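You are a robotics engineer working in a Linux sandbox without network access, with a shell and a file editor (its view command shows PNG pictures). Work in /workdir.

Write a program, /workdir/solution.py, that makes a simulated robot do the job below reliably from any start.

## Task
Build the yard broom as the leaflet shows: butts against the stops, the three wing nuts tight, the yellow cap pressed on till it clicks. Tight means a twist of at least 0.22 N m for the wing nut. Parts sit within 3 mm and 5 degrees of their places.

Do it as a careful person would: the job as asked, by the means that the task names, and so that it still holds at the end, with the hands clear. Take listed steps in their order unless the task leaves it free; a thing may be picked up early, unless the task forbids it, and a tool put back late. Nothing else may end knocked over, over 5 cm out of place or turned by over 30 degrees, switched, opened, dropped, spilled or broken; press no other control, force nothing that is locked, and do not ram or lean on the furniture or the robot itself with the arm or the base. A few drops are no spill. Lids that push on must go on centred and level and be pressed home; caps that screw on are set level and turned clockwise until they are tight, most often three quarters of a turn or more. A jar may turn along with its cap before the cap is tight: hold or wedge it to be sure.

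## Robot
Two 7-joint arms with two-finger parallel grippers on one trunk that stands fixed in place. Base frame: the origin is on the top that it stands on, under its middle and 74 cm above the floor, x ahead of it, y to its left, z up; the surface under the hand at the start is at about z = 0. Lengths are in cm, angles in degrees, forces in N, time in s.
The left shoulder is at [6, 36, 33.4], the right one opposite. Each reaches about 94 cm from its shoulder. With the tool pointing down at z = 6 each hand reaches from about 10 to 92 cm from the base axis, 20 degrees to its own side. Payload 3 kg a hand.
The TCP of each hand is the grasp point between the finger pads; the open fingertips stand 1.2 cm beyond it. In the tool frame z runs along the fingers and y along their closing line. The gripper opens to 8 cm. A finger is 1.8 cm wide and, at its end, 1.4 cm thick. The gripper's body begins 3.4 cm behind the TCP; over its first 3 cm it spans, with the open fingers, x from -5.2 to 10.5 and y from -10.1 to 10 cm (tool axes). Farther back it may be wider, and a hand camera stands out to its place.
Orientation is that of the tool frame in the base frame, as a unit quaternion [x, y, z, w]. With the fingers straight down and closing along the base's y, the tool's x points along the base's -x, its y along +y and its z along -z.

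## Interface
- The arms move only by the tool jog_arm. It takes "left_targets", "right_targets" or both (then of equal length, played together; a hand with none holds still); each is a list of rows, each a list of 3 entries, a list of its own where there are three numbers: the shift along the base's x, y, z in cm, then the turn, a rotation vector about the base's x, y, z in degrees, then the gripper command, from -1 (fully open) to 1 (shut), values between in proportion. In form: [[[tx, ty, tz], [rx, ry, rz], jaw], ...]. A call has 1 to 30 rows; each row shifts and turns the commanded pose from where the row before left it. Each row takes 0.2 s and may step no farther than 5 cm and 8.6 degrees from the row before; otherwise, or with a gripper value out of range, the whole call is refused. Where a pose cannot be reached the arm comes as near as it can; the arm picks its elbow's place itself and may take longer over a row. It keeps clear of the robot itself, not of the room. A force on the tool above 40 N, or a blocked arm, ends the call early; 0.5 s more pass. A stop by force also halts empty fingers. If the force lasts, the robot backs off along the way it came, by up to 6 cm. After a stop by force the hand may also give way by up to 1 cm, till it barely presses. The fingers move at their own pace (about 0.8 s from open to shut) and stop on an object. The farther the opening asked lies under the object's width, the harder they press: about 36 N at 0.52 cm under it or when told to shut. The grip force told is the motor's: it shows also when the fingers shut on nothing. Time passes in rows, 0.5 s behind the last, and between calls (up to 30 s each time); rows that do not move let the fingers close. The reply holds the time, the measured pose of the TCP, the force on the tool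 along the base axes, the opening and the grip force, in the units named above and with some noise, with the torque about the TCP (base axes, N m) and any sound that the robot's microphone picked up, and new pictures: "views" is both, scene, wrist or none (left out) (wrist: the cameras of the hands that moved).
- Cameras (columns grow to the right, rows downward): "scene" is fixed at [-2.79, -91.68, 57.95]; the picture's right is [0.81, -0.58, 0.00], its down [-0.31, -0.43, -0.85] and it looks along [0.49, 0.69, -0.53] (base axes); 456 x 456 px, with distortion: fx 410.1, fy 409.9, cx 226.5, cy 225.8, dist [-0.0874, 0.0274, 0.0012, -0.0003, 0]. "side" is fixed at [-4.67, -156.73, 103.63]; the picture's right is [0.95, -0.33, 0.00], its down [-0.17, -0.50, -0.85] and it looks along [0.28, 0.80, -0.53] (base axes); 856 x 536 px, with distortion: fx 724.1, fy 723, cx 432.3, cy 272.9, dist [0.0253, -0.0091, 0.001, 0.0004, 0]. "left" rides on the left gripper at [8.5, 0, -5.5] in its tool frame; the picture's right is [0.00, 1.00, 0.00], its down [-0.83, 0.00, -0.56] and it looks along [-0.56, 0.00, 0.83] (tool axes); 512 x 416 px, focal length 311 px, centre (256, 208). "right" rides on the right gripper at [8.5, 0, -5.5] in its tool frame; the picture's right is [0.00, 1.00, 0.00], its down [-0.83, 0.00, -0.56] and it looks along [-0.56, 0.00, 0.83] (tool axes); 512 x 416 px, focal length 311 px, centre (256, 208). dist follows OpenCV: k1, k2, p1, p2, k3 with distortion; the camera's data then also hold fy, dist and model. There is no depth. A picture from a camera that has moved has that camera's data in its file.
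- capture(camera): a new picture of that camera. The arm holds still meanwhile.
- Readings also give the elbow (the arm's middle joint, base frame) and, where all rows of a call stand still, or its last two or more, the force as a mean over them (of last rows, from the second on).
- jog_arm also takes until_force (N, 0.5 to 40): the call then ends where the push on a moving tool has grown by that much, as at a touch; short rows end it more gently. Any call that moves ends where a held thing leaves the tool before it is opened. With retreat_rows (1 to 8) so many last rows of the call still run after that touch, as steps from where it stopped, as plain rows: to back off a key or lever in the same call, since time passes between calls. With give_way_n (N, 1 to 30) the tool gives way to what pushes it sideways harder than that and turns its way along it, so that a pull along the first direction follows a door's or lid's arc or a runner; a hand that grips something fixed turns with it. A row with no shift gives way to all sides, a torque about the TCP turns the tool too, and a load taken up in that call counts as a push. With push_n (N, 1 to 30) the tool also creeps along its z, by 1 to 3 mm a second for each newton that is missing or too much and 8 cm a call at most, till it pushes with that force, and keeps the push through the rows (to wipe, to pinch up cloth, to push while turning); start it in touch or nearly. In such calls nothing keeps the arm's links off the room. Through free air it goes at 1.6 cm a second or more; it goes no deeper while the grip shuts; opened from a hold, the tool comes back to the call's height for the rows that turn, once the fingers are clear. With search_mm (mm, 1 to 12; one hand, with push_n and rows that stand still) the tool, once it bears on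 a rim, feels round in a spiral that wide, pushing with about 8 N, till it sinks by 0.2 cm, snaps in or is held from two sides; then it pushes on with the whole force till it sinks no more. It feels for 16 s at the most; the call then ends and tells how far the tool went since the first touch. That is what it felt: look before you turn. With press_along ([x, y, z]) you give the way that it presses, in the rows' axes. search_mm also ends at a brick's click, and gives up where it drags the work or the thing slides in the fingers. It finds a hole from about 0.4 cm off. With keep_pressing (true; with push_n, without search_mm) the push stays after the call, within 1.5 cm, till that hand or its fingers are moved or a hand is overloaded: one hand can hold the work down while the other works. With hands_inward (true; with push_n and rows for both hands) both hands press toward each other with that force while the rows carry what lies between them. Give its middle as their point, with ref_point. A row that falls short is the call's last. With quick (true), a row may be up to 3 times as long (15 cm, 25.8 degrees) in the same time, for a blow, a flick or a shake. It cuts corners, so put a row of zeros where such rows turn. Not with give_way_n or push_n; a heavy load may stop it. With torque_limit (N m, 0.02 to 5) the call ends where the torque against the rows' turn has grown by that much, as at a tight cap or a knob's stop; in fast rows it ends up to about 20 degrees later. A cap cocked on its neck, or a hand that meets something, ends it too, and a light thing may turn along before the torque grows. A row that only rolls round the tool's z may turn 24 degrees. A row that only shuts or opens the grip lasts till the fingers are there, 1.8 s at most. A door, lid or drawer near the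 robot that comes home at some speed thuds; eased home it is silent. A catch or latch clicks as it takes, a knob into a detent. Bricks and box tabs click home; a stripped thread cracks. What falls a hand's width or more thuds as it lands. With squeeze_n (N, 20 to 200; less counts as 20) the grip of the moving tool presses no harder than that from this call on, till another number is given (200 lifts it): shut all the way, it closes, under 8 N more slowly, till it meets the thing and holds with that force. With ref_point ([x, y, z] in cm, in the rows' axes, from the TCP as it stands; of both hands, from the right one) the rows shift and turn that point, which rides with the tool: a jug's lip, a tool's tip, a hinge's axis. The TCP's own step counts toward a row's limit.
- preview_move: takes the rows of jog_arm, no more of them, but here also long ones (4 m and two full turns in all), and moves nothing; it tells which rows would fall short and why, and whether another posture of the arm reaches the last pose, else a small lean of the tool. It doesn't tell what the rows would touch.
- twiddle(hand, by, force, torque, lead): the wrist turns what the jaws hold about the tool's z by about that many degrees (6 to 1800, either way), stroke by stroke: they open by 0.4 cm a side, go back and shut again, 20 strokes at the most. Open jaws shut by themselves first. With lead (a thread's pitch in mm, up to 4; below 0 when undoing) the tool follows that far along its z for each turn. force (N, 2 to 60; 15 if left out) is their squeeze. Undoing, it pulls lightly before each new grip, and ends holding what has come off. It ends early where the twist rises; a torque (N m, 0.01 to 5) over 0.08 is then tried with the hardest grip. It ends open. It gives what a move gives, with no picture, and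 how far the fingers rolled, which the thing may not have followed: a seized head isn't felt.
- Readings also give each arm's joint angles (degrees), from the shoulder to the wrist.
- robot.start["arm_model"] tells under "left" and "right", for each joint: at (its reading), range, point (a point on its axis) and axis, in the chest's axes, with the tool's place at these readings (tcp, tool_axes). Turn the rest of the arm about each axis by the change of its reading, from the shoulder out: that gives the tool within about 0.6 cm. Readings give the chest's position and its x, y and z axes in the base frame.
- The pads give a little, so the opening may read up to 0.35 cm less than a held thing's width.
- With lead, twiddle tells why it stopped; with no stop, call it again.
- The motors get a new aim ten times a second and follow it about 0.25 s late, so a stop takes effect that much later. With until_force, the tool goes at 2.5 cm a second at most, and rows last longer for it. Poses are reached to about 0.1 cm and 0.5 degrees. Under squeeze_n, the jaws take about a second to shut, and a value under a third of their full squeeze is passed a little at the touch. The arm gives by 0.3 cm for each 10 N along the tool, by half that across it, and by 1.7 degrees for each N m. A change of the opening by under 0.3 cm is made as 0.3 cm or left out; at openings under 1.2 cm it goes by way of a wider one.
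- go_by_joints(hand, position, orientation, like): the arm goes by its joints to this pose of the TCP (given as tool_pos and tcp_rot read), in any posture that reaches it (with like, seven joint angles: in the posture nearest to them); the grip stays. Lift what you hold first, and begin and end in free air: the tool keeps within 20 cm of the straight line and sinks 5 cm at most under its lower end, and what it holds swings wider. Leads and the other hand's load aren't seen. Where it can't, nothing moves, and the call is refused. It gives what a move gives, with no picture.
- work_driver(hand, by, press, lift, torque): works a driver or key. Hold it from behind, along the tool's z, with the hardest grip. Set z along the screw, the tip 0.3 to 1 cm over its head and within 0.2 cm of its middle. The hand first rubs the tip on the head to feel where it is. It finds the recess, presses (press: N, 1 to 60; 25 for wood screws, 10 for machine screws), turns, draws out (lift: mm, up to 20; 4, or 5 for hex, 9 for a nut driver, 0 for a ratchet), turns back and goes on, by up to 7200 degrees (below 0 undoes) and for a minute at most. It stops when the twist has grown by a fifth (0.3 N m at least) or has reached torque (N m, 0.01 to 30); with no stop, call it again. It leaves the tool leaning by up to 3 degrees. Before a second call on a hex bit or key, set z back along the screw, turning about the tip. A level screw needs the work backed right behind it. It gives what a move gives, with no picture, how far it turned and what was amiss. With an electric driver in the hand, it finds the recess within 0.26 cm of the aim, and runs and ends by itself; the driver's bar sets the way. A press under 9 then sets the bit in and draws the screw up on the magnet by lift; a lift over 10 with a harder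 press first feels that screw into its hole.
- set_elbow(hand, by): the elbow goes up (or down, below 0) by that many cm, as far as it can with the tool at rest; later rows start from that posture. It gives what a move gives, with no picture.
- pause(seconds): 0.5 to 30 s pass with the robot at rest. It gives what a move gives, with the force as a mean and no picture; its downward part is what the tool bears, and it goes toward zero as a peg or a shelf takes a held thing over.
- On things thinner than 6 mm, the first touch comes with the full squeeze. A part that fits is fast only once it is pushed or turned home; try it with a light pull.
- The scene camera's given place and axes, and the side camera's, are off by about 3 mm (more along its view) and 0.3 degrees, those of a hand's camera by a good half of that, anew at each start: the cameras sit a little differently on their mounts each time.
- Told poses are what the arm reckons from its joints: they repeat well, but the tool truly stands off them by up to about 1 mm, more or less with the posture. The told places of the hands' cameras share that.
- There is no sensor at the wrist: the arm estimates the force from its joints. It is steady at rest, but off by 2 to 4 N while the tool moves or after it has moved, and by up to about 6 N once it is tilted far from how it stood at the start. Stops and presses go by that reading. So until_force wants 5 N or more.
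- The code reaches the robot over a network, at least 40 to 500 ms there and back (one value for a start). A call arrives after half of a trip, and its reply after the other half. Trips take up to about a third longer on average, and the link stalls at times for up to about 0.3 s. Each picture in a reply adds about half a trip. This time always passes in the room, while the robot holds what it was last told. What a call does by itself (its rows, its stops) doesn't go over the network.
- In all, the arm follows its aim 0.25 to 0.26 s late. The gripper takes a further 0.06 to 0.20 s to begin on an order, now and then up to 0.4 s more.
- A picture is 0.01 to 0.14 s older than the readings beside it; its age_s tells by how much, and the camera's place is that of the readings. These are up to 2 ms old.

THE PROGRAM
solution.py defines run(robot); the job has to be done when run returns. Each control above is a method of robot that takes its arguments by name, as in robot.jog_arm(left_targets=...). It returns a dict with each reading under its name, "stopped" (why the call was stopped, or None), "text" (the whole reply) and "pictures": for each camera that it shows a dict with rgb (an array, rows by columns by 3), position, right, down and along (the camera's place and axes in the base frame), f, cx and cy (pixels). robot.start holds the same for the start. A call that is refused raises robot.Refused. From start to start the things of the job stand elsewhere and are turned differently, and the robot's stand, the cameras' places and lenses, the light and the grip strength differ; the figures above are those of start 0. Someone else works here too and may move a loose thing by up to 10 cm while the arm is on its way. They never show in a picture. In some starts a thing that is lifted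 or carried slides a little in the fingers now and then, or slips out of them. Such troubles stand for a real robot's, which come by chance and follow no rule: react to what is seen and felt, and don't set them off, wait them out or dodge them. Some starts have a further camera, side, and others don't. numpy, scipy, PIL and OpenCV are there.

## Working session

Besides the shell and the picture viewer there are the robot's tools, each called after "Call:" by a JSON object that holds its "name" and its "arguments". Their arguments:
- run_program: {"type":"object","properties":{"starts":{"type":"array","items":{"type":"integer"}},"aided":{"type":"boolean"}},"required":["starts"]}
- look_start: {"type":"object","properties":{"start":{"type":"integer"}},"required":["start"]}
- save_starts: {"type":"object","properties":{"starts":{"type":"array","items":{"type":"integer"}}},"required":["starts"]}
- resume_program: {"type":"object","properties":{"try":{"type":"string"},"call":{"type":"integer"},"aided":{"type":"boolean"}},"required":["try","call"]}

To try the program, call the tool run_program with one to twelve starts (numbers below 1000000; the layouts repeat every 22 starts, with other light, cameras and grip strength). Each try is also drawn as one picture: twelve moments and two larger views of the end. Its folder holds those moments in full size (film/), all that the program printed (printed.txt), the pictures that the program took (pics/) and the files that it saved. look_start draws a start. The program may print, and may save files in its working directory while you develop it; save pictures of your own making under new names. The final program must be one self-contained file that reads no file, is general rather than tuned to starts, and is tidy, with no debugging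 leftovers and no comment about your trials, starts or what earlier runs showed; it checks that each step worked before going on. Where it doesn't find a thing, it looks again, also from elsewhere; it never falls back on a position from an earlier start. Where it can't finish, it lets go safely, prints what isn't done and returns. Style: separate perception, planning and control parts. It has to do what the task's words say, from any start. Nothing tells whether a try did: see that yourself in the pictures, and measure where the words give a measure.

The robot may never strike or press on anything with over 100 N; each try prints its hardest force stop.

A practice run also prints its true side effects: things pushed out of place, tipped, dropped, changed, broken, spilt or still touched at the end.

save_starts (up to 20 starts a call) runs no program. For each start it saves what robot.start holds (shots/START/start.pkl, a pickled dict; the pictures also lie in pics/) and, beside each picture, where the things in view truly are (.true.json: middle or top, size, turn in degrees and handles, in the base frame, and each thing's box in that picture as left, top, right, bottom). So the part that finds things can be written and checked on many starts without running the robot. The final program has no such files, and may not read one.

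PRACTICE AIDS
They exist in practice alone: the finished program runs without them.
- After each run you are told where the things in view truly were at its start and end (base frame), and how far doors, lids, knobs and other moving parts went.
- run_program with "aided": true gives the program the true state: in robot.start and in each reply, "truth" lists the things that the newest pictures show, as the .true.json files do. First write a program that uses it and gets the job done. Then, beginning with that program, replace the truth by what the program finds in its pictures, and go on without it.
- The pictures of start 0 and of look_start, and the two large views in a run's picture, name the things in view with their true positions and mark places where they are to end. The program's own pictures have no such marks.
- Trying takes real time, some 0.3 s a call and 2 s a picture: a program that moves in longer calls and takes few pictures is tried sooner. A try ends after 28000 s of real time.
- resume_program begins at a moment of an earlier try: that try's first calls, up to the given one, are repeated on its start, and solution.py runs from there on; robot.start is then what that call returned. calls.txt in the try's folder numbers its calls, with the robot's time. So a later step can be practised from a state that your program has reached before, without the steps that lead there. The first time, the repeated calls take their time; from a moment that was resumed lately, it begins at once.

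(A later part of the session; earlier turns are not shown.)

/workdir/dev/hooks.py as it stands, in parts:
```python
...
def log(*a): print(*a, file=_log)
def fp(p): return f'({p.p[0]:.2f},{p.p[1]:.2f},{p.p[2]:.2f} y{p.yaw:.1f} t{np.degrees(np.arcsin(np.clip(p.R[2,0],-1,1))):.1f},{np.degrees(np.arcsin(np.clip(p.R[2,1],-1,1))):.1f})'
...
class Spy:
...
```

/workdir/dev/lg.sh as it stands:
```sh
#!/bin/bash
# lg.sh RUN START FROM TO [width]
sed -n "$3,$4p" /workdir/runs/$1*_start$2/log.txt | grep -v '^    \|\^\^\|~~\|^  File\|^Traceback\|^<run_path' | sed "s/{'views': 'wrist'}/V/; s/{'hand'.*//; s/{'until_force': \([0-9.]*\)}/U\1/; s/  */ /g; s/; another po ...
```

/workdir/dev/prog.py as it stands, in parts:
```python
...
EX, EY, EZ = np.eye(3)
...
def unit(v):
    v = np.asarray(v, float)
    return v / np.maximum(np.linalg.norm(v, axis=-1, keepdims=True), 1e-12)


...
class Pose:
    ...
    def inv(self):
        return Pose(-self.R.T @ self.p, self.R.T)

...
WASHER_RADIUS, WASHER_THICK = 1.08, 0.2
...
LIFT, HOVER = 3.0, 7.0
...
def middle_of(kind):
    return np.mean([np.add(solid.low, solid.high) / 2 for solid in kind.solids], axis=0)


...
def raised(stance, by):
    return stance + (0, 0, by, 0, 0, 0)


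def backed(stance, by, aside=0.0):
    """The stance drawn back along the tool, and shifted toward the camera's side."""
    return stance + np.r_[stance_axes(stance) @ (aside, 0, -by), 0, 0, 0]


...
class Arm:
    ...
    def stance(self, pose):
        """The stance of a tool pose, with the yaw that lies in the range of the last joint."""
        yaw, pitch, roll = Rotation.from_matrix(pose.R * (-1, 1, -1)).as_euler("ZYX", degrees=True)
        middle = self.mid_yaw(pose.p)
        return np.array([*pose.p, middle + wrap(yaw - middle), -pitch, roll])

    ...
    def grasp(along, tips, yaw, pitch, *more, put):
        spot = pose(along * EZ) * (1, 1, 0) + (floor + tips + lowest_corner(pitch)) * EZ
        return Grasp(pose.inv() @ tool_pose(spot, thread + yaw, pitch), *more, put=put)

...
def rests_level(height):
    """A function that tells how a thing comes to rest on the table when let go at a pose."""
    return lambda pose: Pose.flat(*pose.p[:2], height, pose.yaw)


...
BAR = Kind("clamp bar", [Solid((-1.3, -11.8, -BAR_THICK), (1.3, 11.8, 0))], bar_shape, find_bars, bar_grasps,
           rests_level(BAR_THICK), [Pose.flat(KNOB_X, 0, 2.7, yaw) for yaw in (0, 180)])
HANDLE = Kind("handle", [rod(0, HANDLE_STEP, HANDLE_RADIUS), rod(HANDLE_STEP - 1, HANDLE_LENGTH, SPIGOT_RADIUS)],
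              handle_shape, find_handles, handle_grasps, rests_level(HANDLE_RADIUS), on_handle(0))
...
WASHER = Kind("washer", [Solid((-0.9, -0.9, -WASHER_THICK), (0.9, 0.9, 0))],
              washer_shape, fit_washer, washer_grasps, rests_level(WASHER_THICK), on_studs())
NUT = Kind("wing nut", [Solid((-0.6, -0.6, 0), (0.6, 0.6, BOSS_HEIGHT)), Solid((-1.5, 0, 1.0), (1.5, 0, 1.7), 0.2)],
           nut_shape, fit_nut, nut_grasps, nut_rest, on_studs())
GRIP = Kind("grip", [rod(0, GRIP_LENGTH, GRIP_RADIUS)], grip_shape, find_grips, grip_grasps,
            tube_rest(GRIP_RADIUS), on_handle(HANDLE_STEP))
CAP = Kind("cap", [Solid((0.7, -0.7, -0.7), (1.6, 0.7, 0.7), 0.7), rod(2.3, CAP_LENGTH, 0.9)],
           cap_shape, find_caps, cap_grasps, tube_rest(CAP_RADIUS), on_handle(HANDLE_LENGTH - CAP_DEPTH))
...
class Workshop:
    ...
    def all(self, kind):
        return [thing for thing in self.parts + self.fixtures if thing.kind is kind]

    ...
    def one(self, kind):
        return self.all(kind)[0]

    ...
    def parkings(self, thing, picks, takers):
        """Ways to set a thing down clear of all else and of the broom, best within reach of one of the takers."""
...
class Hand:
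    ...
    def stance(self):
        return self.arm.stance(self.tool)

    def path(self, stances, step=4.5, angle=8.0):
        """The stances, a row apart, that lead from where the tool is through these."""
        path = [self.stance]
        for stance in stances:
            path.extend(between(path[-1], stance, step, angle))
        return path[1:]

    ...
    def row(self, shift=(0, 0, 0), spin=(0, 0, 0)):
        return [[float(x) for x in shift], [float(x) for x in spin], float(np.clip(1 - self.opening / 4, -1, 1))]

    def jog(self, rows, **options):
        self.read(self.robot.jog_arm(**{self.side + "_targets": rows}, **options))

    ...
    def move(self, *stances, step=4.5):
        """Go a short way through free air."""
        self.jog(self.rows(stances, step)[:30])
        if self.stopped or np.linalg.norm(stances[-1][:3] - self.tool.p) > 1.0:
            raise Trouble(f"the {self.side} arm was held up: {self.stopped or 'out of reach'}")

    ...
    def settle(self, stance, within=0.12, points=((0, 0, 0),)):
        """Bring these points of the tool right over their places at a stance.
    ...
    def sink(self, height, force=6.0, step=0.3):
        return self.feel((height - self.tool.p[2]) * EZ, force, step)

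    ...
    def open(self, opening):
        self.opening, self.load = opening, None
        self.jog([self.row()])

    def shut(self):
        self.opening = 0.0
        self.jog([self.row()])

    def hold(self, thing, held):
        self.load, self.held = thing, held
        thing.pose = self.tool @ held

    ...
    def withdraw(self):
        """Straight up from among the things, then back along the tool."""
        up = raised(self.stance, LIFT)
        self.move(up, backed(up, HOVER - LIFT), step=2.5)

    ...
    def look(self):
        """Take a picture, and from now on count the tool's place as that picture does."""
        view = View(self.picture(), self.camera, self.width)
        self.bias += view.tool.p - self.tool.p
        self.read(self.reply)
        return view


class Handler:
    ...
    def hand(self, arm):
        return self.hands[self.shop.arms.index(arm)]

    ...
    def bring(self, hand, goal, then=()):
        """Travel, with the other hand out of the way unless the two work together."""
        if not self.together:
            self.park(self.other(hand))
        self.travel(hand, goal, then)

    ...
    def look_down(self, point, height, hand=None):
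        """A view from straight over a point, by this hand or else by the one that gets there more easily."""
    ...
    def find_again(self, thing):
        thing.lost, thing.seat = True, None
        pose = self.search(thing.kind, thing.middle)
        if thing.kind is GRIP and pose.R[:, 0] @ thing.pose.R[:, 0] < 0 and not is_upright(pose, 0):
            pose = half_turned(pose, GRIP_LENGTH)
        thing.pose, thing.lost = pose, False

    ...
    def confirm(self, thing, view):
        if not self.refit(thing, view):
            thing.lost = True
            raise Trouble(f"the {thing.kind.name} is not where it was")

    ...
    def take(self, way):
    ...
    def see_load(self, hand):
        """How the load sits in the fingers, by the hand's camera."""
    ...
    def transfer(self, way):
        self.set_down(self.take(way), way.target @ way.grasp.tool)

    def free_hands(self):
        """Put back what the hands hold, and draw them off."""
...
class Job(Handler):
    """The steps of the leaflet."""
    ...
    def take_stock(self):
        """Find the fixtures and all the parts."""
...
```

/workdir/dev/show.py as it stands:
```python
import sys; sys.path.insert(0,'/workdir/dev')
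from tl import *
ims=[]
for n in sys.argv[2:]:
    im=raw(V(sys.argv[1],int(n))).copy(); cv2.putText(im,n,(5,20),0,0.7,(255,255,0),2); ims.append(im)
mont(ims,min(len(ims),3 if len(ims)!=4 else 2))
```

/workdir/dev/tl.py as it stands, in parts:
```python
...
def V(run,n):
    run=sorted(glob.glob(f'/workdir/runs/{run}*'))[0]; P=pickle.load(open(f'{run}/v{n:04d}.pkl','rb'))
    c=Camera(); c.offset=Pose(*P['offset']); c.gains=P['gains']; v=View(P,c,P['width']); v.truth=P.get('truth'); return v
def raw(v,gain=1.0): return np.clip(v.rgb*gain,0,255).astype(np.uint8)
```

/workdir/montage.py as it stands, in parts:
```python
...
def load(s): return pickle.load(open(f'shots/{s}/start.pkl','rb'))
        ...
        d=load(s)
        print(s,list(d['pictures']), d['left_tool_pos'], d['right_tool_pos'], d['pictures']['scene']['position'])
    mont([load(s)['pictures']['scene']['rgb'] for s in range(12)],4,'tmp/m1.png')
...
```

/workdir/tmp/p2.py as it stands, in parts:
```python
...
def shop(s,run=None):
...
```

View /workdir/runs/037_start22/pics/000_side.png

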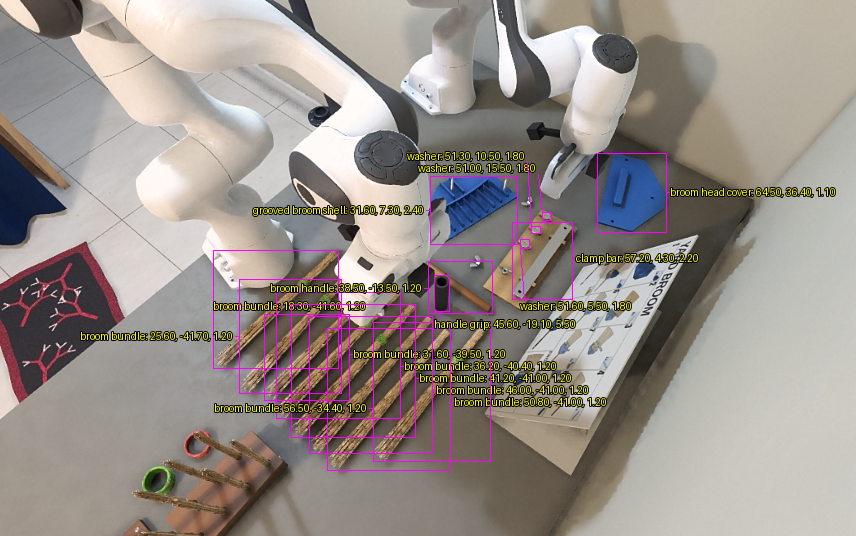

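```bash
cd /workdir && sed -n 1,8p runs/036_start22/calls.txt | cut -c1-300; ls runs/036_start22/pics | head -20; python3 - <<'E'
import pickle
S=pickle.load(open('shots/0/start.pkl','rb'))
m=S['arm_model']['left']
for k,v in m.items(): print(k,v)
E
```

```text
1 1.7 s jog_arm
2 3.2 s jog_arm
3 4.3 s jog_arm
4 7.3 s jog_arm
5 9.1 s jog_arm
6 10.8 s jog_arm
7 12.7 s jog_arm
8 13.8 s jog_arm
000_left.json
000_left.png
000_right.json
000_right.png
000_scene.json
000_scene.png
000_side.json
000_side.png
003_right.json
003_right.png
006_right.json
006_right.png
010_right.json
010_right.png
012_right.json
012_right.png
016_left.json
016_left.png
019_left.json
019_left.png
at [21.58, 11.19, 4.06, 110.67, -0.93, 58.15, 26.06]
range [[-164.0, 164.0], [-99.0, 99.0], [-164.0, 164.0], [6.0, 174.0], [-164.0, 164.0], [-33.0, 179.0], [-209.0, 119.0]]
point [[6.0, 36.0, 0.0], [6.0, 36.0, 0.0], [11.7, 33.74, 31.0], [18.99, 30.23, 29.41], [52.27, 14.11, 16.16], [52.27, 14.11, 16.16], [60.18, 10.25, 5.46]]
axis [[0.0, 0.0, -1.0], [0.3679, 0.9299, 0.0], [-0.1805, 0.0714, -0.981], [0.4315, 0.902, -0.0137], [-0.7633, 0.3732, 0.5274], [0.4393, 0.8984, 0.0001], [-0.0003, 0.0, 1.0]]
slides [False, False, False, False, False, False, False]
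tcp [60.18, 10.25, -4.54]
tool_axes [[-1.0, 0.0, -0.0003], [0.0, 1.0, 0.0], [0.0003, 0.0, -1.0]]
```

```bash
cd /workdir && cp -r src tmp/src_ctx10 && cat dev/ed.py build.py && cat > dev/e10.py <<'E'
def run(robot):
    job = Job(Spy(robot)); shop = job.shop
    job.take_stock()
    def free_way(t):
        picks = sorted(shop.picks(t, t.pose), key=lambda p: p[1].cost)
        return next(shop.parkings(t, picks, [picks[0][0]]))
    def lab(f):
        try: f()
        except Exception:
            traceback.print_exc(file=_log)
            try: job.free_hands()
            except Exception: traceback.print_exc(file=_log)
    w = shop.all(WASHER)[0]
    def pinch():
        way = free_way(w); job.transfer(way); hand = job.hand(way.arm)
        for mode in (0, 1, 2, 3, 0, 1, 2, 3):
            g = [g for a, g in shop.picks(w, w.pose) if a is hand.arm and g.cost == 0][0]
            hand.opening = g.opening
            goal = hand.arm.stance(w.pose @ g.tool)
            job.bring(hand, backed(goal, HOVER, -6.0)); job.confirm(w, hand.look())
            goal = hand.arm.stance(w.pose @ g.tool)
            hand.move(backed(goal, HOVER), backed(goal, LIFT)); hand.settle(backed(goal, LIFT), 0.06)
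            hand.move(raised(goal, 0.8))
            if mode == 0: hand.sink(goal[2], 8.0)
            else:
                hand.sink(goal[2] - 0.6, 6.0, 0.1)
                log('touch at', hand.tool.p[2], hand.reply['left_tool_pos' if hand.side == 'left' else 'right_tool_pos'])
            if mode == 2: hand.jog([hand.row(0.08 * EZ)])
            hand.opening = 0.0
            if mode == 3: hand.jog([hand.row()] * 8, push_n=3)
            else: hand.shut()
            w0 = hand.width; z = hand.tool.p[2]
            hand.hold(w, g.tool.inv()); hand.grasp = g; hand.seen = hand.held
            hand.move(raised(hand.stance, 1.0), step=0.5)
            try: job.see_load(hand)
            except Trouble as e: log(e)
            log('PINCH', mode, 'z', round(z, 2), 'w', w0, hand.width)
            hand.sink(z + 0.1); hand.open(g.opening); hand.withdraw()
            w.pose = rests_level(WASHER_THICK)(w.pose)
    lab(pinch)
    def drop(t):
        way = free_way(t); hand = job.take(way)
        goal = hand.arm.stance(way.target @ way.grasp.tool)
        job.bring(hand, raised(goal, HOVER)); p0 = t.pose
        d = unit((hand.arm.shoulder - hand.tool.p) * (1, 1, 0)) * -1
        hand.move(hand.stance + np.r_[-d * 6, 0, 0, 0])
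        rows = [hand.row(d * 3.0)]; hand.opening = hand.width + 1.5; hand.load = None
        hand.jog(rows + [hand.row(d * 3.0)] * 3)
        log('DROP', t.kind.name, fp(p0), hand.reply['text'][-200:].replace('\n', ' '))
        v = job.look_down(p0(middle_of(t.kind)), 26); log('VIEW', t.kind.name, v.n)
        t.pose = t.kind.rest(p0)
        job.find_again(t); log('LANDED', t.kind.name, fp(t.pose), 'moved', np.linalg.norm((t.middle - p0(middle_of(t.kind)))[:2]))
    for t in [w, shop.all(NUT)[0], shop.one(HANDLE), shop.one(CAP), shop.one(GRIP), shop.one(BAR), shop.all(WASHER)[1]]:
        lab(lambda: drop(t))
E
python3 build.py e10.py
```

```text
def sub(path, old, new):
    path='/workdir/src/'+[f for f in __import__('os').listdir('/workdir/src') if f.startswith(path)][0]
    s=open(path).read()
    assert s.count(old)==1, (path, s.count(old), old[:60])
    open(path,'w').write(s.replace(old,new))
def cut(path, a, b, new):
    path='/workdir/src/'+[f for f in __import__('os').listdir('/workdir/src') if f.startswith(path)][0]
    s=open(path).read()
    assert s.count(a)==1, (path, s.count(a), a)
    i=s.index(a); j=s.index(b,i+1) if b else len(s)
    open(path,'w').write(s[:i]+new+s[j:])
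import glob,sys
parts=sorted(glob.glob('/workdir/src/p*.py'))
code=''.join(open(p).read() for p in parts)
open('/workdir/dev/prog.py','w').write(code)
if len(sys.argv)>1:
    extra='' if sys.argv[1]=='final' else open('/workdir/dev/hooks.py').read()+''.join(open(f'/workdir/dev/{a}').read() for a in sys.argv[1:] if a!='dbg')
    open('/workdir/solution.py','w').write(code+extra)
```

Call:
{"name": "run_program", "arguments": {"starts": [2,3,7,10]}}

```text
start 2: the program ran to its end; ended at 377 s after 283 calls; force stops 2, the hardest at 53 N; side effects: none; picture: runs/038_start2/film.png
truly, at the start (base frame, cm): grooved broom shell middle [31.6, 27.9, 2.4], turned -100.0 degrees; broom bundle middle [15.1, -12.5, 1.2], turned -68.0 degrees; broom bundle middle [26.8, -21.0, 1.2], turned -90.0 degrees; broom bundle middle [31.6, -21.0, 1.2], turned -90.0 degrees; broom bundle middle [36.4, -21.0, 1.2], turned -90.0 degrees; broom bundle middle [41.2, -21.0, 1.2], turned -90.0 degrees; broom bundle middle [46.0, -21.0, 1.2], turned -90.0 degrees; broom bundle middle [50.7, -21.6, 1.2], turned -91.0 degrees; broom bundle middle [60.5, -16.3, 1.2], turned -85.0 degrees; broom handle middle [28.5, 13.3, 1.2], turned 179.0 degrees; handle grip middle [69.3, -12.2, 5.5], turned 17.0 degrees; clamp bar middle [55.8, 28.2, 2.2], turned 2.0 degrees; broom head cover middle [62.8, 56.3, 1.1], turned 98.0 degrees; washer middle [49.8, 39.6, 1.8], turned 92.0 degrees; washer middle [50.0, 34.6, 1.8], turned 92.0 degrees; washer middle [50.1, 29.6, 1.8], turned 92.0 degrees
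truly, at the end (base frame, cm): grooved broom shell middle [31.6, 27.9, 2.4], turned -100.0 degrees; broom bundle middle [15.1, -12.5, 1.2], turned -68.0 degrees; broom bundle middle [26.8, -21.0, 1.2], turned -90.0 degrees; broom bundle middle [31.6, -21.0, 1.2], turned -90.0 degrees; broom bundle middle [36.4, -21.0, 1.2], turned -90.0 degrees; broom bundle middle [41.2, -21.0, 1.2], turned -90.0 degrees; broom bundle middle [46.0, -21.0, 1.2], turned -90.0 degrees; broom bundle middle [50.7, -21.6, 1.2], turned -91.0 degrees; broom bundle middle [60.5, -16.3, 1.2], turned -85.0 degrees; broom handle middle [31.1, 60.5, 1.2], turned 89.0 degrees; handle grip middle [69.3, -12.2, 5.5], turned 17.0 degrees; clamp bar middle [55.8, 28.2, 2.2], turned 2.0 degrees; broom head cover middle [62.8, 56.3, 1.1], turned 98.0 degrees; washer middle [49.8, 39.6, 1.8], turned 92.0 degrees; washer middle [50.0, 34.6, 1.8], turned 92.0 degrees; washer middle [42.4, 20.5, 0.1], turned 92.0 degrees

start 3: the program ran to its end; ended at 298 s after 194 calls; force stops 0; side effects: none; picture: runs/038_start3/film.png
truly, at the start (base frame, cm): grooved broom shell middle [26.3, 39.4, 2.4], turned -166.0 degrees; broom bundle middle [16.8, -5.7, 1.2], turned -91.0 degrees; broom bundle middle [25.8, -10.7, 1.2], turned -92.0 degrees; broom bundle middle [31.6, -11.0, 1.2], turned -90.0 degrees; broom bundle middle [36.4, -11.0, 1.2], turned -90.0 degrees; broom bundle middle [41.2, -11.0, 1.2], turned -90.0 degrees; broom bundle middle [46.0, -11.0, 1.2], turned -90.0 degrees; broom bundle middle [50.8, -11.0, 1.2], turned -90.0 degrees; broom bundle middle [56.6, -11.6, 1.2], turned -94.0 degrees; broom handle middle [27.1, 18.2, 1.2], turned 180.0 degrees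; handle grip middle [63.1, -1.9, 5.5], turned -137.0 degrees; clamp bar middle [52.8, 38.0, 2.2], turned 8.0 degrees; broom head cover middle [55.3, 66.3, 1.1], turned 121.0 degrees; washer middle [45.7, 48.6, 1.8], turned 98.0 degrees; washer middle [46.4, 43.7, 1.8], turned 98.0 degrees; washer middle [47.0, 38.7, 1.8], turned 98.0 degrees
truly, at the end (base frame, cm): grooved broom shell middle [26.3, 39.4, 2.4], turned -166.0 degrees; broom bundle middle [16.8, -5.7, 1.2], turned -91.0 degrees; broom bundle middle [25.8, -10.7, 1.2], turned -92.0 degrees; broom bundle middle [31.6, -11.0, 1.2], turned -90.0 degrees; broom bundle middle [36.4, -11.0, 1.2], turned -90.0 degrees; broom bundle middle [41.2, -11.0, 1.2], turned -90.0 degrees; broom bundle middle [46.0, -11.0, 1.2], turned -90.0 degrees; broom bundle middle [50.8, -11.0, 1.2], turned -90.0 degrees; broom bundle middle [56.6, -11.6, 1.2], turned -94.0 degrees; broom handle middle [21.5, 7.7, 1.2], turned 0.0 degrees; handle grip middle [22.1, 70.7, 1.5], turned 107.0 degrees; clamp bar middle [52.8, 38.0, 2.2], turned 8.0 degrees; broom head cover middle [55.3, 66.3, 1.1], turned 121.0 degrees; washer middle [45.7, 48.6, 1.8], turned 98.0 degrees; washer middle [46.4, 43.7, 1.8], turned 98.0 degrees; washer middle [58.6, 36.2, 0.1], turned 97.0 degrees

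start 7: the program ran to its end; ended at 631 s after 405 calls; force stops 1, the hardest at 40 N; side effects: none; picture: runs/038_start7/film.png
truly, at the start (base frame, cm): grooved broom shell middle [35.0, 16.7, 2.4], turned -179.0 degrees; broom bundle middle [18.4, -27.1, 1.2], turned -92.0 degrees; broom bundle middle [24.3, -29.0, 1.2], turned -88.0 degrees; broom bundle middle [31.6, -31.0, 1.2], turned -90.0 degrees; broom bundle middle [36.4, -31.0, 1.2], turned -90.0 degrees; broom bundle middle [41.2, -31.0, 1.2], turned -90.0 degrees; broom bundle middle [46.0, -31.0, 1.2], turned -90.0 degrees; broom bundle middle [50.8, -31.0, 1.2], turned -90.0 degrees; broom bundle middle [60.1, -34.1, 1.2], turned -85.0 degrees; broom handle middle [38.5, -3.5, 1.2], turned -180.0 degrees; handle grip middle [10.5, -11.5, 5.5], turned -150.0 degrees; clamp bar middle [55.0, 13.4, 2.2], turned -3.0 degrees; broom head cover middle [51.2, 42.5, 1.1], turned -87.0 degrees; hanging cap middle [43.0, -8.7, 1.4], turned -58.0 degrees; wing nut middle [49.2, 10.7, 1.8], turned -3.0 degrees; wing nut middle [61.1, 22.3, 0.7], turned 23.0 degrees
truly, at the end (base frame, cm): grooved broom shell middle [35.0, 16.7, 2.4], turned -179.0 degrees; broom bundle middle [18.4, -27.1, 1.2], turned -92.0 degrees; broom bundle middle [24.3, -29.0, 1.2], turned -88.0 degrees; broom bundle middle [31.6, -31.0, 1.2], turned -90.0 degrees; broom bundle middle [36.4, -31.0, 1.2], turned -90.0 degrees; broom bundle middle [41.2, -31.0, 1.2], turned -90.0 degrees; broom bundle middle [46.0, -31.0, 1.2], turned -90.0 degrees; broom bundle middle [50.8, -31.0, 1.2], turned -90.0 degrees; broom bundle middle [60.1, -34.1, 1.2], turned -85.0 degrees; broom handle middle [70.2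, 43.0, 1.2], turned -1.0 degrees; handle grip middle [15.0, -3.7, 1.5], turned 30.0 degrees; clamp bar middle [39.5, 53.8, 0.2], turned -62.0 degrees; broom head cover middle [51.2, 42.5, 1.1], turned -87.0 degrees; washer middle [49.7, 20.2, 1.8], turned 87.0 degrees; hanging cap middle [59.1, -14.5, 1.4], turned 173.0 degrees; wing nut middle [54.5, -8.7, 1.0], turned -3.0 degrees

start 10: the program ran to its end; ended at 563 s after 412 calls; force stops 1, the hardest at 40 N; side effects: none; picture: runs/038_start10/film.png
truly, at the start (base frame, cm): grooved broom shell middle [25.0, 13.2, 2.4], turned 35.0 degrees; broom bundle middle [21.0, -30.9, 1.2], turned -93.0 degrees; broom bundle middle [26.8, -31.0, 1.2], turned -90.0 degrees; broom bundle middle [31.6, -31.0, 1.2], turned -90.0 degrees; broom bundle middle [36.4, -31.0, 1.2], turned -90.0 degrees; broom bundle middle [41.2, -31.0, 1.2], turned -90.0 degrees; broom bundle middle [46.0, -31.0, 1.2], turned -90.0 degrees; broom bundle middle [50.8, -31.0, 1.2], turned -90.0 degrees; broom bundle middle [55.6, -31.0, 1.2], turned -90.0 degrees; broom handle middle [39.8, -4.3, 1.2], turned 179.0 degrees; handle grip middle [61.0, -29.3, 5.5], turned 21.0 degrees; clamp bar middle [47.6, 13.9, 2.2], turned 1.0 degrees; broom head cover middle [60.0, 44.3, 1.1], turned 24.0 degrees; washer middle [41.7, 25.2, 1.8], turned 91.0 degrees; washer middle [41.8, 20.2, 1.8], turned 91.0 degrees; washer middle [41.9, 15.2, 1.8], turned 91.0 degrees
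truly, at the end (base frame, cm): grooved broom shell middle [25.0, 13.2, 2.4], turned 35.0 degrees; broom bundle middle [21.0, -30.9, 1.2], turned -93.0 degrees; broom bundle middle [26.8, -31.0, 1.2], turned -90.0 degrees; broom bundle middle [31.6, -31.0, 1.2], turned -90.0 degrees; broom bundle middle [36.4, -31.0, 1.2], turned -90.0 degrees; broom bundle middle [41.2, -31.0, 1.2], turned -90.0 degrees; broom bundle middle [46.0, -31.0, 1.2], turned -90.0 degrees; broom bundle middle [50.8, -31.0, 1.2], turned -90.0 degrees; broom bundle middle [55.6, -31.0, 1.2], turned -90.0 degrees; broom handle middle [49.3, 38.1, 1.2], turned -152.0 degrees; handle grip middle [31.5, 25.7, 1.5], turned 45.0 degrees; clamp bar middle [55.4, 1.4, 0.2], turned 2.0 degrees; broom head cover middle [60.0, 44.3, 1.1], turned 24.0 degrees; washer middle [41.7, 25.2, 1.8], turned 91.0 degrees; washer middle [42.8, 34.0, 0.1], turned 91.0 degrees; washer middle [54.9, 16.4, 0.1], turned 91.0 degrees
```

Call:
{"name": "run_program", "arguments": {"starts": [1,16]}}

```text
start 1: the program ran to its end; ended at 368 s after 261 calls; force stops 1, the hardest at 40 N; side effects: none; picture: runs/039_start1/film.png
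truly, at the start (base frame, cm): grooved broom shell middle [31.4, 47.1, 2.4], turned 158.0 degrees; broom bundle middle [12.4, -1.6, 1.2], turned -107.0 degrees; broom bundle middle [24.5, -5.4, 1.2], turned -91.0 degrees; broom bundle middle [31.6, -1.0, 1.2], turned -90.0 degrees; broom bundle middle [36.4, -1.0, 1.2], turned -90.0 degrees; broom bundle middle [41.2, -1.0, 1.2], turned -90.0 degrees; broom bundle middle [46.0, -1.0, 1.2], turned -90.0 degrees; broom bundle middle [50.8, -1.0, 1.2], turned -90.0 degrees; broom bundle middle [60.0, -0.6, 1.2], turned -94.0 degrees; broom handle middle [37.0, 28.1, 1.2], turned 179.0 degrees; handle grip middle [16.5, 24.3, 5.5], turned -122.0 degrees; clamp bar middle [53.9, 45.3, 2.2], turned -1.0 degrees; broom head cover middle [55.1, 74.4, 1.1], turned -68.0 degrees; washer middle [48.6, 57.0, 1.8], turned 89.0 degrees; washer middle [48.5, 52.0, 1.8], turned 89.0 degrees; washer middle [48.4, 47.0, 1.8], turned 89.0 degrees
truly, at the end (base frame, cm): grooved broom shell middle [31.4, 47.1, 2.4], turned 158.0 degrees; broom bundle middle [12.4, -1.6, 1.2], turned -107.0 degrees; broom bundle middle [24.5, -5.4, 1.2], turned -91.0 degrees; broom bundle middle [31.6, -1.0, 1.2], turned -90.0 degrees; broom bundle middle [36.4, -1.0, 1.2], turned -90.0 degrees; broom bundle middle [41.2, -1.0, 1.2], turned -90.0 degrees; broom bundle middle [46.0, -1.0, 1.2], turned -90.0 degrees; broom bundle middle [50.8, -1.0, 1.2], turned -90.0 degrees; broom bundle middle [60.0, -0.6, 1.2], turned -94.0 degrees; broom handle middle [27.8, 67.1, 1.2], turned -32.0 degrees; handle grip middle [17.1, 73.5, 1.5], turned -60.0 degrees; clamp bar middle [53.9, 45.3, 2.2], turned -1.0 degrees; broom head cover middle [55.1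, 74.4, 1.1], turned -68.0 degrees; washer middle [48.6, 57.0, 1.8], turned 89.0 degrees; washer middle [48.5, 52.0, 1.8], turned 89.0 degrees; washer middle [42.1, 62.2, 0.1], turned 88.0 degrees

start 16: the program ran to its end; ended at 471 s after 333 calls; force stops 2, the hardest at 67 N; side effects: none; picture: runs/039_start16/film.png
truly, at the start (base frame, cm): grooved broom shell middle [32.3, 43.1, 2.4], turned -54.0 degrees; broom bundle middle [12.1, 0.2, 1.2], turned -86.0 degrees; broom bundle middle [21.7, -1.7, 1.2], turned -87.0 degrees; broom bundle middle [29.6, -1.5, 1.2], turned -84.0 degrees; broom bundle middle [36.4, -1.0, 1.2], turned -90.0 degrees; broom bundle middle [41.2, -1.0, 1.2], turned -90.0 degrees; broom bundle middle [46.0, -1.0, 1.2], turned -90.0 degrees; broom bundle middle [50.8, -1.0, 1.2], turned -90.0 degrees; broom bundle middle [59.3, 4.7, 1.2], turned -85.0 degrees; broom handle middle [39.0, 25.8, 1.2], turned 178.0 degrees; handle grip middle [34.3, 20.2, 5.5], turned -121.0 degrees; clamp bar middle [55.9, 44.5, 2.2], turned 0.0 degrees; broom head cover middle [55.2, 77.0, 1.1], turned -109.0 degrees; washer middle [50.3, 56.0, 1.8], turned 90.0 degrees; washer middle [50.3, 51.0, 1.8], turned 90.0 degrees; washer middle [50.3, 46.0, 1.8], turned 90.0 degrees
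truly, at the end (base frame, cm):
```

```bash
cd /workdir; ls -la --time-style=full-iso runs/038_start2/sv0.pkl runs/038_start7/log.txt runs/039_start1/sv0.pkl | cut -c30-; for r in runs/03[89]_*; do echo == $r; grep -h "PINCH\|touch at\|^DROP\|^LANDED\|^VIEW\|Trouble:\|NoWay:\|Error\|StopIter" $r/log.txt | cut -c1-110 | sed 's/\[.*//; s/<run_path>.//' ; done | awk '/touch at/{t=$3; next} {if(/PINCH/) print $0, "touch", t; else print}' | cut -c1-100
```

```text
28 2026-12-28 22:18:43.767222929 +0000 runs/038_start2/sv0.pkl
31 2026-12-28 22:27:33.474416893 +0000 runs/038_start7/log.txt
28 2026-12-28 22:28:18.279667438 +0000 runs/039_start1/sv0.pkl
== runs/038_start10
PINCH 0 z 1.26 w 1.94 1.94 touch 
PINCH 1 z 1.29 w 1.94 1.94 touch 1.2757862528075246
PINCH 2 z 1.45 w 0.0 0.0 touch 1.2618183210007816
PINCH 3 z 1.26 w 1.94 1.94 touch 1.2364134610597577
PINCH 0 z 1.25 w 1.94 1.94 touch 1.2364134610597577
PINCH 1 z 1.23 w 1.94 1.94 touch 1.234520897030901
PINCH 2 z 1.42 w 0.0 0.0 touch 1.2231346883522598
PINCH 3 z 1.2 w 1.94 1.94 touch 1.241746469952665
DROP washer (56.04,16.00,7.29 y1.3 t0.3,-0.0)  left joints allow a turn about the tool's z of: 
VIEW washer 179
LANDED washer (55.06,16.42,0.20 y0.0 t0.0,0.0) moved 1.0668806386080123
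Trouble: the wing nut is not where it was
DROP handle (41.32,51.68,8.24 y-61.2 t0.1,-0.1)  left joints allow a turn about the tool's z of: 
VIEW handle 231
LANDED handle (41.97,52.80,1.20 y-62.8 t0.0,0.0) moved 0.9175272225996597
DROP cap (19.64,-6.45,8.37 y-136.9 t0.2,-0.1)  left joints allow a turn about the tool's z of: 
VIEW cap 260
LANDED cap (12.84,-20.30,1.40 y179.5 t0.0,0.0) moved 14.360776109612937
DROP grip (28.18,27.85,8.52 y-45.0 t2.0,75.1)  left joints allow a turn about the tool's z of: 
VIEW grip 296
LANDED grip (27.65,29.68,1.47 y-44.9 t0.0,0.0) moved 1.9050032862416013
DROP clamp bar (56.01,1.92,7.85 y1.5 t-0.1,-0.1) right joints allow a turn about the tool's z of: 
VIEW clamp bar 377
LANDED clamp bar (55.63,1.44,0.30 y2.0 t0.0,0.0) moved 0.6154069703195962
DROP washer (43.96,34.00,7.37 y1.3 t0.0,0.1)  left joints allow a turn about the tool's z of: 
VIEW washer 399
LANDED washer (43.01,34.03,0.20 y0.0 t0.0,0.0) moved 0.9496331681499794
== runs/038_start2
PINCH 0 z 1.25 w 1.94 1.94 touch 1.241746469952665
PINCH 1 z 1.24 w 1.94 1.94 touch 1.2417455867463698
PINCH 2 z 1.44 w 0.0 0.0 touch 1.2603023742206203
PINCH 3 z 1.22 w 1.97 1.97 touch 1.2227314056159926
PINCH 0 z 1.28 w 1.94 1.94 touch 1.2227314056159926
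PINCH 1 z 1.22 w 1.97 1.97 touch 1.2223890151101446
PINCH 2 z 1.46 w 0.0 0.0 touch 1.2555148632546032
PINCH 3 z 1.24 w 1.94 1.94 touch 1.2373641283274868
DROP washer (44.06,19.90,7.22 y1.5 t0.0,0.0) left joints allow a turn about the tool's z of: 
VIEW washer 186
LANDED washer (42.58,20.73,0.20 y0.0 t0.0,0.0) moved 1.6997754268604637
DROP wing nut (51.91,9.98,7.13 y166.6 t-0.3,-0.2)  left joints allow a turn about the tool's z of: 
VIEW wing nut 218
LANDED wing nut (51.71,10.30,0.00 y165.4 t0.0,0.0) moved 0.37006167947464
DROP handle (15.96,62.16,8.25 y-0.6 t0.2,0.1) 0]] stops so far: 2, the hardest at 53 N stopped in ro
NoWay: no hand can look there
NoWay: the left hand has no clear way
NoWay: the left hand has no clear way
NoWay: the left hand has no clear way
NoWay: the left hand has no clear way
== runs/038_start3
Trouble: the left arm was held up: stopped in row 2 (left hand): the held thing left the tool; the 
DROP washer (60.07,36.01,7.36 y7.3 t-0.1,0.0) _elbow: 
VIEW washer 82
LANDED washer (58.41,36.05,0.20 y0.0 t0.0,0.0) moved 1.666313802174678
DROP wing nut (58.04,17.10,7.76 y177.9 t0.7,89.3) lbow: 
VIEW wing nut 117
LANDED wing nut (56.40,23.53,0.00 y0.1 t0.0,0.0) moved 5.775568066654515
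DROP handle (22.13,25.91,8.31 y-90.2 t0.0,0.0) right_elbow: 
VIEW handle 141
LANDED handle (21.46,24.18,1.20 y-90.2 t0.0,0.0) moved 1.8573599579674547
DROP cap (60.13,15.06,8.48 y155.5 t-0.2,-0.0) ] right_elbow: 
VIEW cap 163
LANDED cap (53.32,22.93,1.40 y-51.1 t0.0,0.0) moved 6.2155882507196045
DROP grip (18.95,64.74,8.20 y15.0 t16.1,-0.0)  right_elbow: 
NoWay: no hand can look there
NoWay: the left hand has no clear way
NoWay: the left hand has no clear way
== runs/038_start7
PINCH 0 z 1.25 w 1.93 1.93 touch 1.2373641283274868
PINCH 1 z 1.24 w 1.93 1.93 touch 1.2379464991233333
PINCH 2 z 1.42 w 0.0 0.0 touch 1.1999025342295446
PINCH 3 z 1.22 w 1.93 1.93 touch 1.201723115623276
PINCH 0 z 1.23 w 1.93 1.93 touch 1.201723115623276
PINCH 1 z 1.24 w 1.93 1.93 touch 1.2385975386488755
PINCH 2 z 1.41 w 0.0 0.0 touch 1.2179091284805366
PINCH 3 z 1.19 w 1.93 1.93 touch 1.20359481529119
DROP washer (62.08,30.04,7.22 y-3.1 t-0.5,0.1)  left joints allow a turn about the tool's z of: 
VIEW washer 174
LANDED washer (60.52,30.24,0.20 y0.0 t0.0,0.0) moved 1.5646673420973396
DROP wing nut (55.98,-9.95,7.15 y176.4 t-0.2,0.1) ] left joints allow a turn about the tool's z of: 
VIEW wing nut 222
LANDED wing nut (54.62,-8.81,0.00 y-2.7 t0.0,0.0) moved 1.7751241025178293
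DROP handle (69.91,25.99,8.41 y90.0 t-0.2,0.0) joints allow a turn about the tool's z of: 
VIEW handle 261
LANDED handle (70.02,26.65,1.20 y88.9 t0.0,0.0) moved 0.7942677271436746
DROP cap (49.20,-7.91,8.33 y121.0 t0.0,-0.3) right joints allow a turn about the tool's z of: 
VIEW cap 284
LANDED cap (59.53,-12.47,1.40 y-97.9 t0.0,0.0) moved 14.147749816461328
DROP grip (13.34,2.55,8.29 y-59.9 t15.7,-28.6) 61] left joints allow a turn about the tool's z of: 
VIEW grip 324
LANDED grip (13.58,1.45,1.47 y-60.2 t0.0,0.0) moved 1.3344028829606922
DROP clamp bar (40.09,54.00,7.77 y117.2 t0.1,0.2) ] left joints allow a turn about the tool's z of: 
NoWay: no hand can look there
NoWay: the left hand has no clear way
== runs/039_start1
PINCH 0 z 1.28 w 1.92 1.92 touch 1.20359481529119
PINCH 1 z 1.28 w 1.92 1.92 touch 1.2771138872340793
PINCH 2 z 1.45 w 0.0 0.0 touch 1.2684148174262042
PINCH 3 z 1.24 w 1.92 1.92 touch 1.2378822102770295
PINCH 0 z 1.25 w 1.92 1.92 touch 1.2378822102770295
PINCH 1 z 1.26 w 1.92 1.92 touch 1.2643018419542333
PINCH 2 z 1.46 w 0.0 0.0 touch 1.254141596142671
PINCH 3 z 1.25 w 1.92 1.92 touch 1.2497561597398894
DROP washer (42.07,61.99,7.25 y-1.6 t0.1,0.1) left joints allow a turn about the tool's z of: 
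VIEW washer 165
LANDED washer (42.15,62.06,0.20 y0.0 t0.0,0.0) moved 0.1022786691699577
DROP wing nut (38.20,70.21,7.29 y-57.7 t0.1,22.1) left joints allow a turn about the tool's z of: 
VIEW wing nut 196
LANDED wing nut (43.92,71.84,1.31 y-94.2 t0.5,89.4) moved 5.451193390467669
DROP handle (18.63,52.70,8.25 y58.6 t0.1,0.4) left joints allow a turn about the tool's z of: 
VIEW handle 227
LANDED handle (19.06,53.12,1.20 y58.0 t0.0,0.0) moved 0.6674655757364605
IndexError: list index out of range
DROP grip (15.27,69.33,8.48 y29.9 t2.2,-59.8) ints allow a turn about the tool's z of: 
NoWay: no hand can look there
NoWay: the left hand has no clear way
NoWay: the left hand has no clear way
== runs/039_start16
PINCH 0 z 1.36 w 1.92 1.92 touch 1.2497561597398894
PINCH 1 z 1.3 w 1.94 1.94 touch 1.297733285481341
PINCH 2 z 1.53 w 0.0 0.0 touch 1.3265442092247777
PINCH 3 z 1.35 w 1.92 1.92 touch 1.3538526366277173
PINCH 0 z 1.3 w 1.92 1.92 touch 1.3538526366277173
PINCH 1 z 1.33 w 1.92 1.92 touch 1.330818404800154
PINCH 2 z 1.54 w 0.0 0.0 touch 1.3265753424772506
PINCH 3 z 1.36 w 1.94 1.94 touch 1.3497317899407364
DROP washer (50.00,64.03,7.23 y0.6 t-0.2,0.1) left joints allow a turn about the tool's z of: 
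VIEW washer 168
LANDED washer (48.74,63.31,0.20 y0.0 t0.0,0.0) moved 1.4604759946627806
DROP wing nut (34.22,62.20,7.23 y-31.8 t0.5,21.9) left joints allow a turn about the tool's z of: 
VIEW wing nut 193
LANDED wing nut (38.38,66.97,-0.00 y130.4 t0.0,0.0) moved 6.664907114868378
DROP handle (20.15,50.89,8.18 y57.2 t0.0,0.0) left joints allow a turn about the tool's z of: 
VIEW handle 215
LANDED handle (19.54,49.93,1.20 y57.2 t0.0,0.0) moved 1.139497624509898
Trouble: the fingers met something over the cap
DROP grip (17.30,67.21,8.51 y30.1 t2.2,-45.4) left joints allow a turn about the tool's z of: 
VIEW grip 246
LANDED grip (39.39,-12.92,1.47 y91.9 t0.0,0.0) moved 79.26959527080018
DROP clamp bar (26.08,73.91,7.91 y-29.7 t-0.0,0.2) left joints allow a turn about the tool's z of: 
VIEW clamp bar 308
LANDED clamp bar (27.29,70.86,0.29 y149.4 t0.0,0.0) moved 3.2837830708675697
DROP washer (62.03,62.02,7.30 y0.1 t0.2,-0.3) left joints allow a turn about the tool's z of: 
VIEW washer 327
LANDED washer (61.37,61.59,0.20 y0.0 t0.0,0.0) moved 0.7920473652677554
```

```bash
cd /workdir && for r in 038_start2 039_start16 038_start7 038_start10 039_start1; do echo == $r; grep -n "force on the tool.*40\|over 40\|blocked\|leant" runs/$r/log.txt | sed "s/{'.*stopped in/stopped in/" | cut -c1-230 | head -3; done; n=$(grep -n "^DROP grip" runs/039_start16/log.txt | cut -d: -f1); dev/lg.sh 039 16 $((n-6)) $((n+12)) 140;  n=$(grep -n "^DROP handle" runs/038_start2/log.txt | cut -d: -f1); dev/lg.sh 038 2 $((n-5)) $((n+4)) 200; python3 dev/show.py 039_start16 215 246 308; cp tmp/m.png tmp/m1.png
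```

```text
== 038_start2
282:  #153 223.5 L1 [43.88 20.14  1.45] [1.5 0.1 0.5] F[-1.7  0.3 -0.3] Mz-0.11 w0.0 e0  stopped in row 1 (left hand): the force on the tool passed its limit at 40 N (the readings are from after the stop); the commanded pose is no
297:  #165 237.8 L15 [43.86 20.77  1.23] [1.5 0.  0.6] F[-0.7  1.5  1.3] Mz0.03 w3.4 e-0 stopped in row 12 (left hand)': "the force on the tool changed by as much as was asked; the commanded pose now lies on the row's line, as far
== 039_start16
338:  #183 261.9 L6 [60.19 45.42  1.57] [-1.8 20.4 -0.1] F[-0.2 -0.4 -1.8] Mz-0.23 w4.56 e2 stopped in row 6 (left hand)': 'the force on the tool passed its limit at 40 N (the readings are from after the stop); the commanded pose 
== 038_start7
214:  #89 167.8 L1 [61.9  29.97  1.44] [-3.  -0.1  0.1] F[ 1.2 -0.9  0.8] Mz0.02 w0.0 e-1  stopped in row 1 (left hand): the force on the tool passed its limit at 40 N (the readings are from after the stop); the commanded pose is 
229:  #101 184.5 L15 [61.89 29.91  1.22] [-3.   0.1 -0.3] F[ 0.8 -1.   0.1] Mz0.02 w3.39 e-1 stopped in row 12 (left hand)': "the force on the tool changed by as much as was asked; the commanded pose now lies on the row's line, as
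258:  #125 217.2 L15 [61.93 29.9   1.24] [-3.  -0.1  0.1] F[ 0.9 -1.  -0.5] Mz0.06 w3.43 e-0 stopped in row 12 (left hand)': "the force on the tool changed by as much as was asked; the commanded pose now lies on the row's line, as
== 038_start10
240:  #92 152.2 L1 [55.9  15.98  1.45] [ 1.3 -0.1 -0.1] F[-0.1  0.4  0.4] Mz0.17 w0.0 e-0  stopped in row 1 (left hand): the force on the tool passed its limit at 40 N (the readings are from after the stop); the commanded pose is 
254:  #103 165.5 L14 [55.75 15.95  1.25] [ 1.3 -0.2  0. ] F[ 0.9 -0.2  0. ] Mz0.23 w3.4 e0 stopped in row 11 (left hand)': "the force on the tool changed by as much as was asked; the commanded pose now lies on the row's line, as f
283:  #127 194.2 L14 [55.84 16.18  1.25] [ 1.3 -0.1  0.1] F[ 0.4  1.5 -0.8] Mz0.33 w3.35 e0 stopped in row 11 (left hand)': "the force on the tool changed by as much as was asked; the commanded pose now lies on the row's line, as 
== 039_start1
215:  #85 144.0 L1 [42.05 62.22  1.44] [-1.4 -0.5 -0.1] F[-1.   0.9  1.8] Mz0.0 w0.0 e-1  stopped in row 1 (left hand): the force on the tool passed its limit at 40 N (the readings are from after the stop); the commanded pose is n
229:  #96 156.8 L14 [42.09 62.22  1.25] [-1.5 -0.2 -0. ] F[-0.7  0.1  1.2] Mz0.02 w3.4 e-1 stopped in row 11 (left hand)': "the force on the tool changed by as much as was asked; the commanded pose now lies on the row's line, as f
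258:  #120 183.7 L15 [42.11 62.21  1.26] [-1.6  0.  -0.2] F[1.6 1.7 1.3] Mz-0.01 w3.43 e-1 stopped in row 12 (left hand)': "the force on the tool changed by as much as was asked; the commanded pose now lies on the row's line, as f
width 3.02 expected 2.94
 #237 336.9 L4 [36.01 18.34 15.12] [134.8 39.8 0.1] F[-0.4 -1.2 -1.5] Mz0.03 w3.02 e0
 #239 342.8 L26 [34.41 49.68 11.87] [-41. -21.5 -0.2] F[ 0.1 -1.1 -1.2] Mz0.06 w3.02 e1
 #240 345.6 L11 [25.02 71.67 8.81] [ 30.6 -47.8 0.6] F[-0.9 0. 0.1] Mz-0.12 w3.02 e-5
 #241 346.5 L2 [22.22 66.3 8.85] [ 30.5 -47.7 0.6] F[-0.4 -0.3 0.8] Mz-0.21 w3.02 e-4
 #242 347.9 L4 [27.88 76.99 8.83] [ 29.9 -47.8 -0.3] F[-2.3 -0.9 0.3] Mz0.0 w4.54 e-5
DROP grip (17.30,67.21,8.51 y30.1 t2.2,-45.4) left joints allow a turn about the tool's z of: [200.0, -180.0] chest position: [-0.0, 0.01, 3
 #244 350.2 L6 [27.27 72.88 17.94] [ 30.1 -19.9 0.4] F[-0.9 0.4 -0.3] Mz-0.2 w7.99 e-0
 #245 351.5 go_by_joints L0 [27.25 72.91 17.94] [ 30.2 -20.1 0.6] F[-1. 0.6 -0.3] Mz-0.28 w7.99 e-0 
 #246 352.3 L1 [27.27 72.89 17.93] [ 30.2 -20.1 0.6] F[-0.9 0.4 -0.3] Mz-0.28 w7.99 e-0 V
VIEW grip 246
 #248 354.0 L5 [27.2 72.95 27.93] [ 29.9 -19.7 -0.1] F[-0.8 -0.3 0.5] Mz-0.16 w7.99 e1
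 #249 354.8 L1 [27.2 72.96 27.9 ] [ 29.9 -19.7 -0.1] F[-0.9 -0.4 0.5] Mz-0.15 w7.99 e1 V
 #251 359.2 L18 [21.97 75.87 27.91] [-89.9 -20.2 -0.1] F[ 0.4 -0.6 -1.4] Mz-0.17 w7.99 e6
 #252 360.8 go_by_joints L0 [21.98 75.85 27.85] [-89.9 -20.2 -0.1] F[ 0.2 -0.7 -1.3] Mz-0.25 w7.99 e-1 
 #253 361.5 L1 [21.99 75.86 27.88] [-89.9 -20.3 -0.2] F[ 0.2 -0.7 -1.4] Mz-0.25 w7.99 e-1 V
 #255 365.3 L15 [27.94 58.97 27.91] [ 10.3 -19.8 0. ] F[-0.4 0.5 0.6] Mz-0.15 w7.99 e-12
 #256 366.9 go_by_joints L0 [27.89 58.98 27.93] [ 10.1 -19.7 0. ] F[-0.1 0.1 -0.1] Mz-0.16 w7.99 e-2 
 #257 367.7 L1 [27.9 58.97 27.95] [ 10.1 -19.7 0. ] F[-0.1 0. -0.2] Mz-0.16 w7.99 e-2 V
 #258 346.4 go_by_joints L0 [31.91 61.85 8.68] [-0.6 0.2 0.2] F[-1.7 1. -2.6] Mz-0.21 w2.32 e-0 
 #259 347.2 L1 [31.85 61.95 8.55] [-0.6 0.2 0.1] F[-0.9 1. -2. ] Mz-0.1 w2.32 e-0
 #260 348.4 go_by_joints L0 [31.86 61.96 8.55] [-0.6 0.2 0.1] F[-1.4 0.8 -2. ] Mz-0.05 w2.32 e-0 
 #261 349.4 L2 [27.59 57.72 8.55] [-0.7 0.2 0.2] F[ 1.1 -0.3 -2. ] Mz0.01 w2.32 e0
 #262 350.9 L4 [35.32 64.98 8.32] [-0.6 0. -0.2] F[-2.3 -0.3 -0.5] Mz0.0 w3.81 e-0 stopped in row 4 (left hand): the force on the tool passed its limit at 53 N (the readings are from after the stop); 
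DROP handle (15.96,62.16,8.25 y-0.6 t0.2,0.1) 0]] stops so far: 2, the hardest at 53 N stopped in row 4 (left hand): the force on the tool passed its limit at 53 N (the readings are from after the sto
```

```bash
cd /workdir && cat > tmp/q.py <<'E'
import sys; sys.path.insert(0,'/workdir/dev')
from tl import *
ims=[raw(V(r,n),1.2) for r,n in (('038_start10',231),('038_start3',141),('038_start7',261),('039_start1',227),('039_start16',215),('039_start16',246))]
cv2.imwrite('tmp/m.png',np.vstack([np.hstack(ims[:3]),np.hstack(ims[3:])])[...,::-1])
E
python3 tmp/q.py
```

```text
(no output)
```

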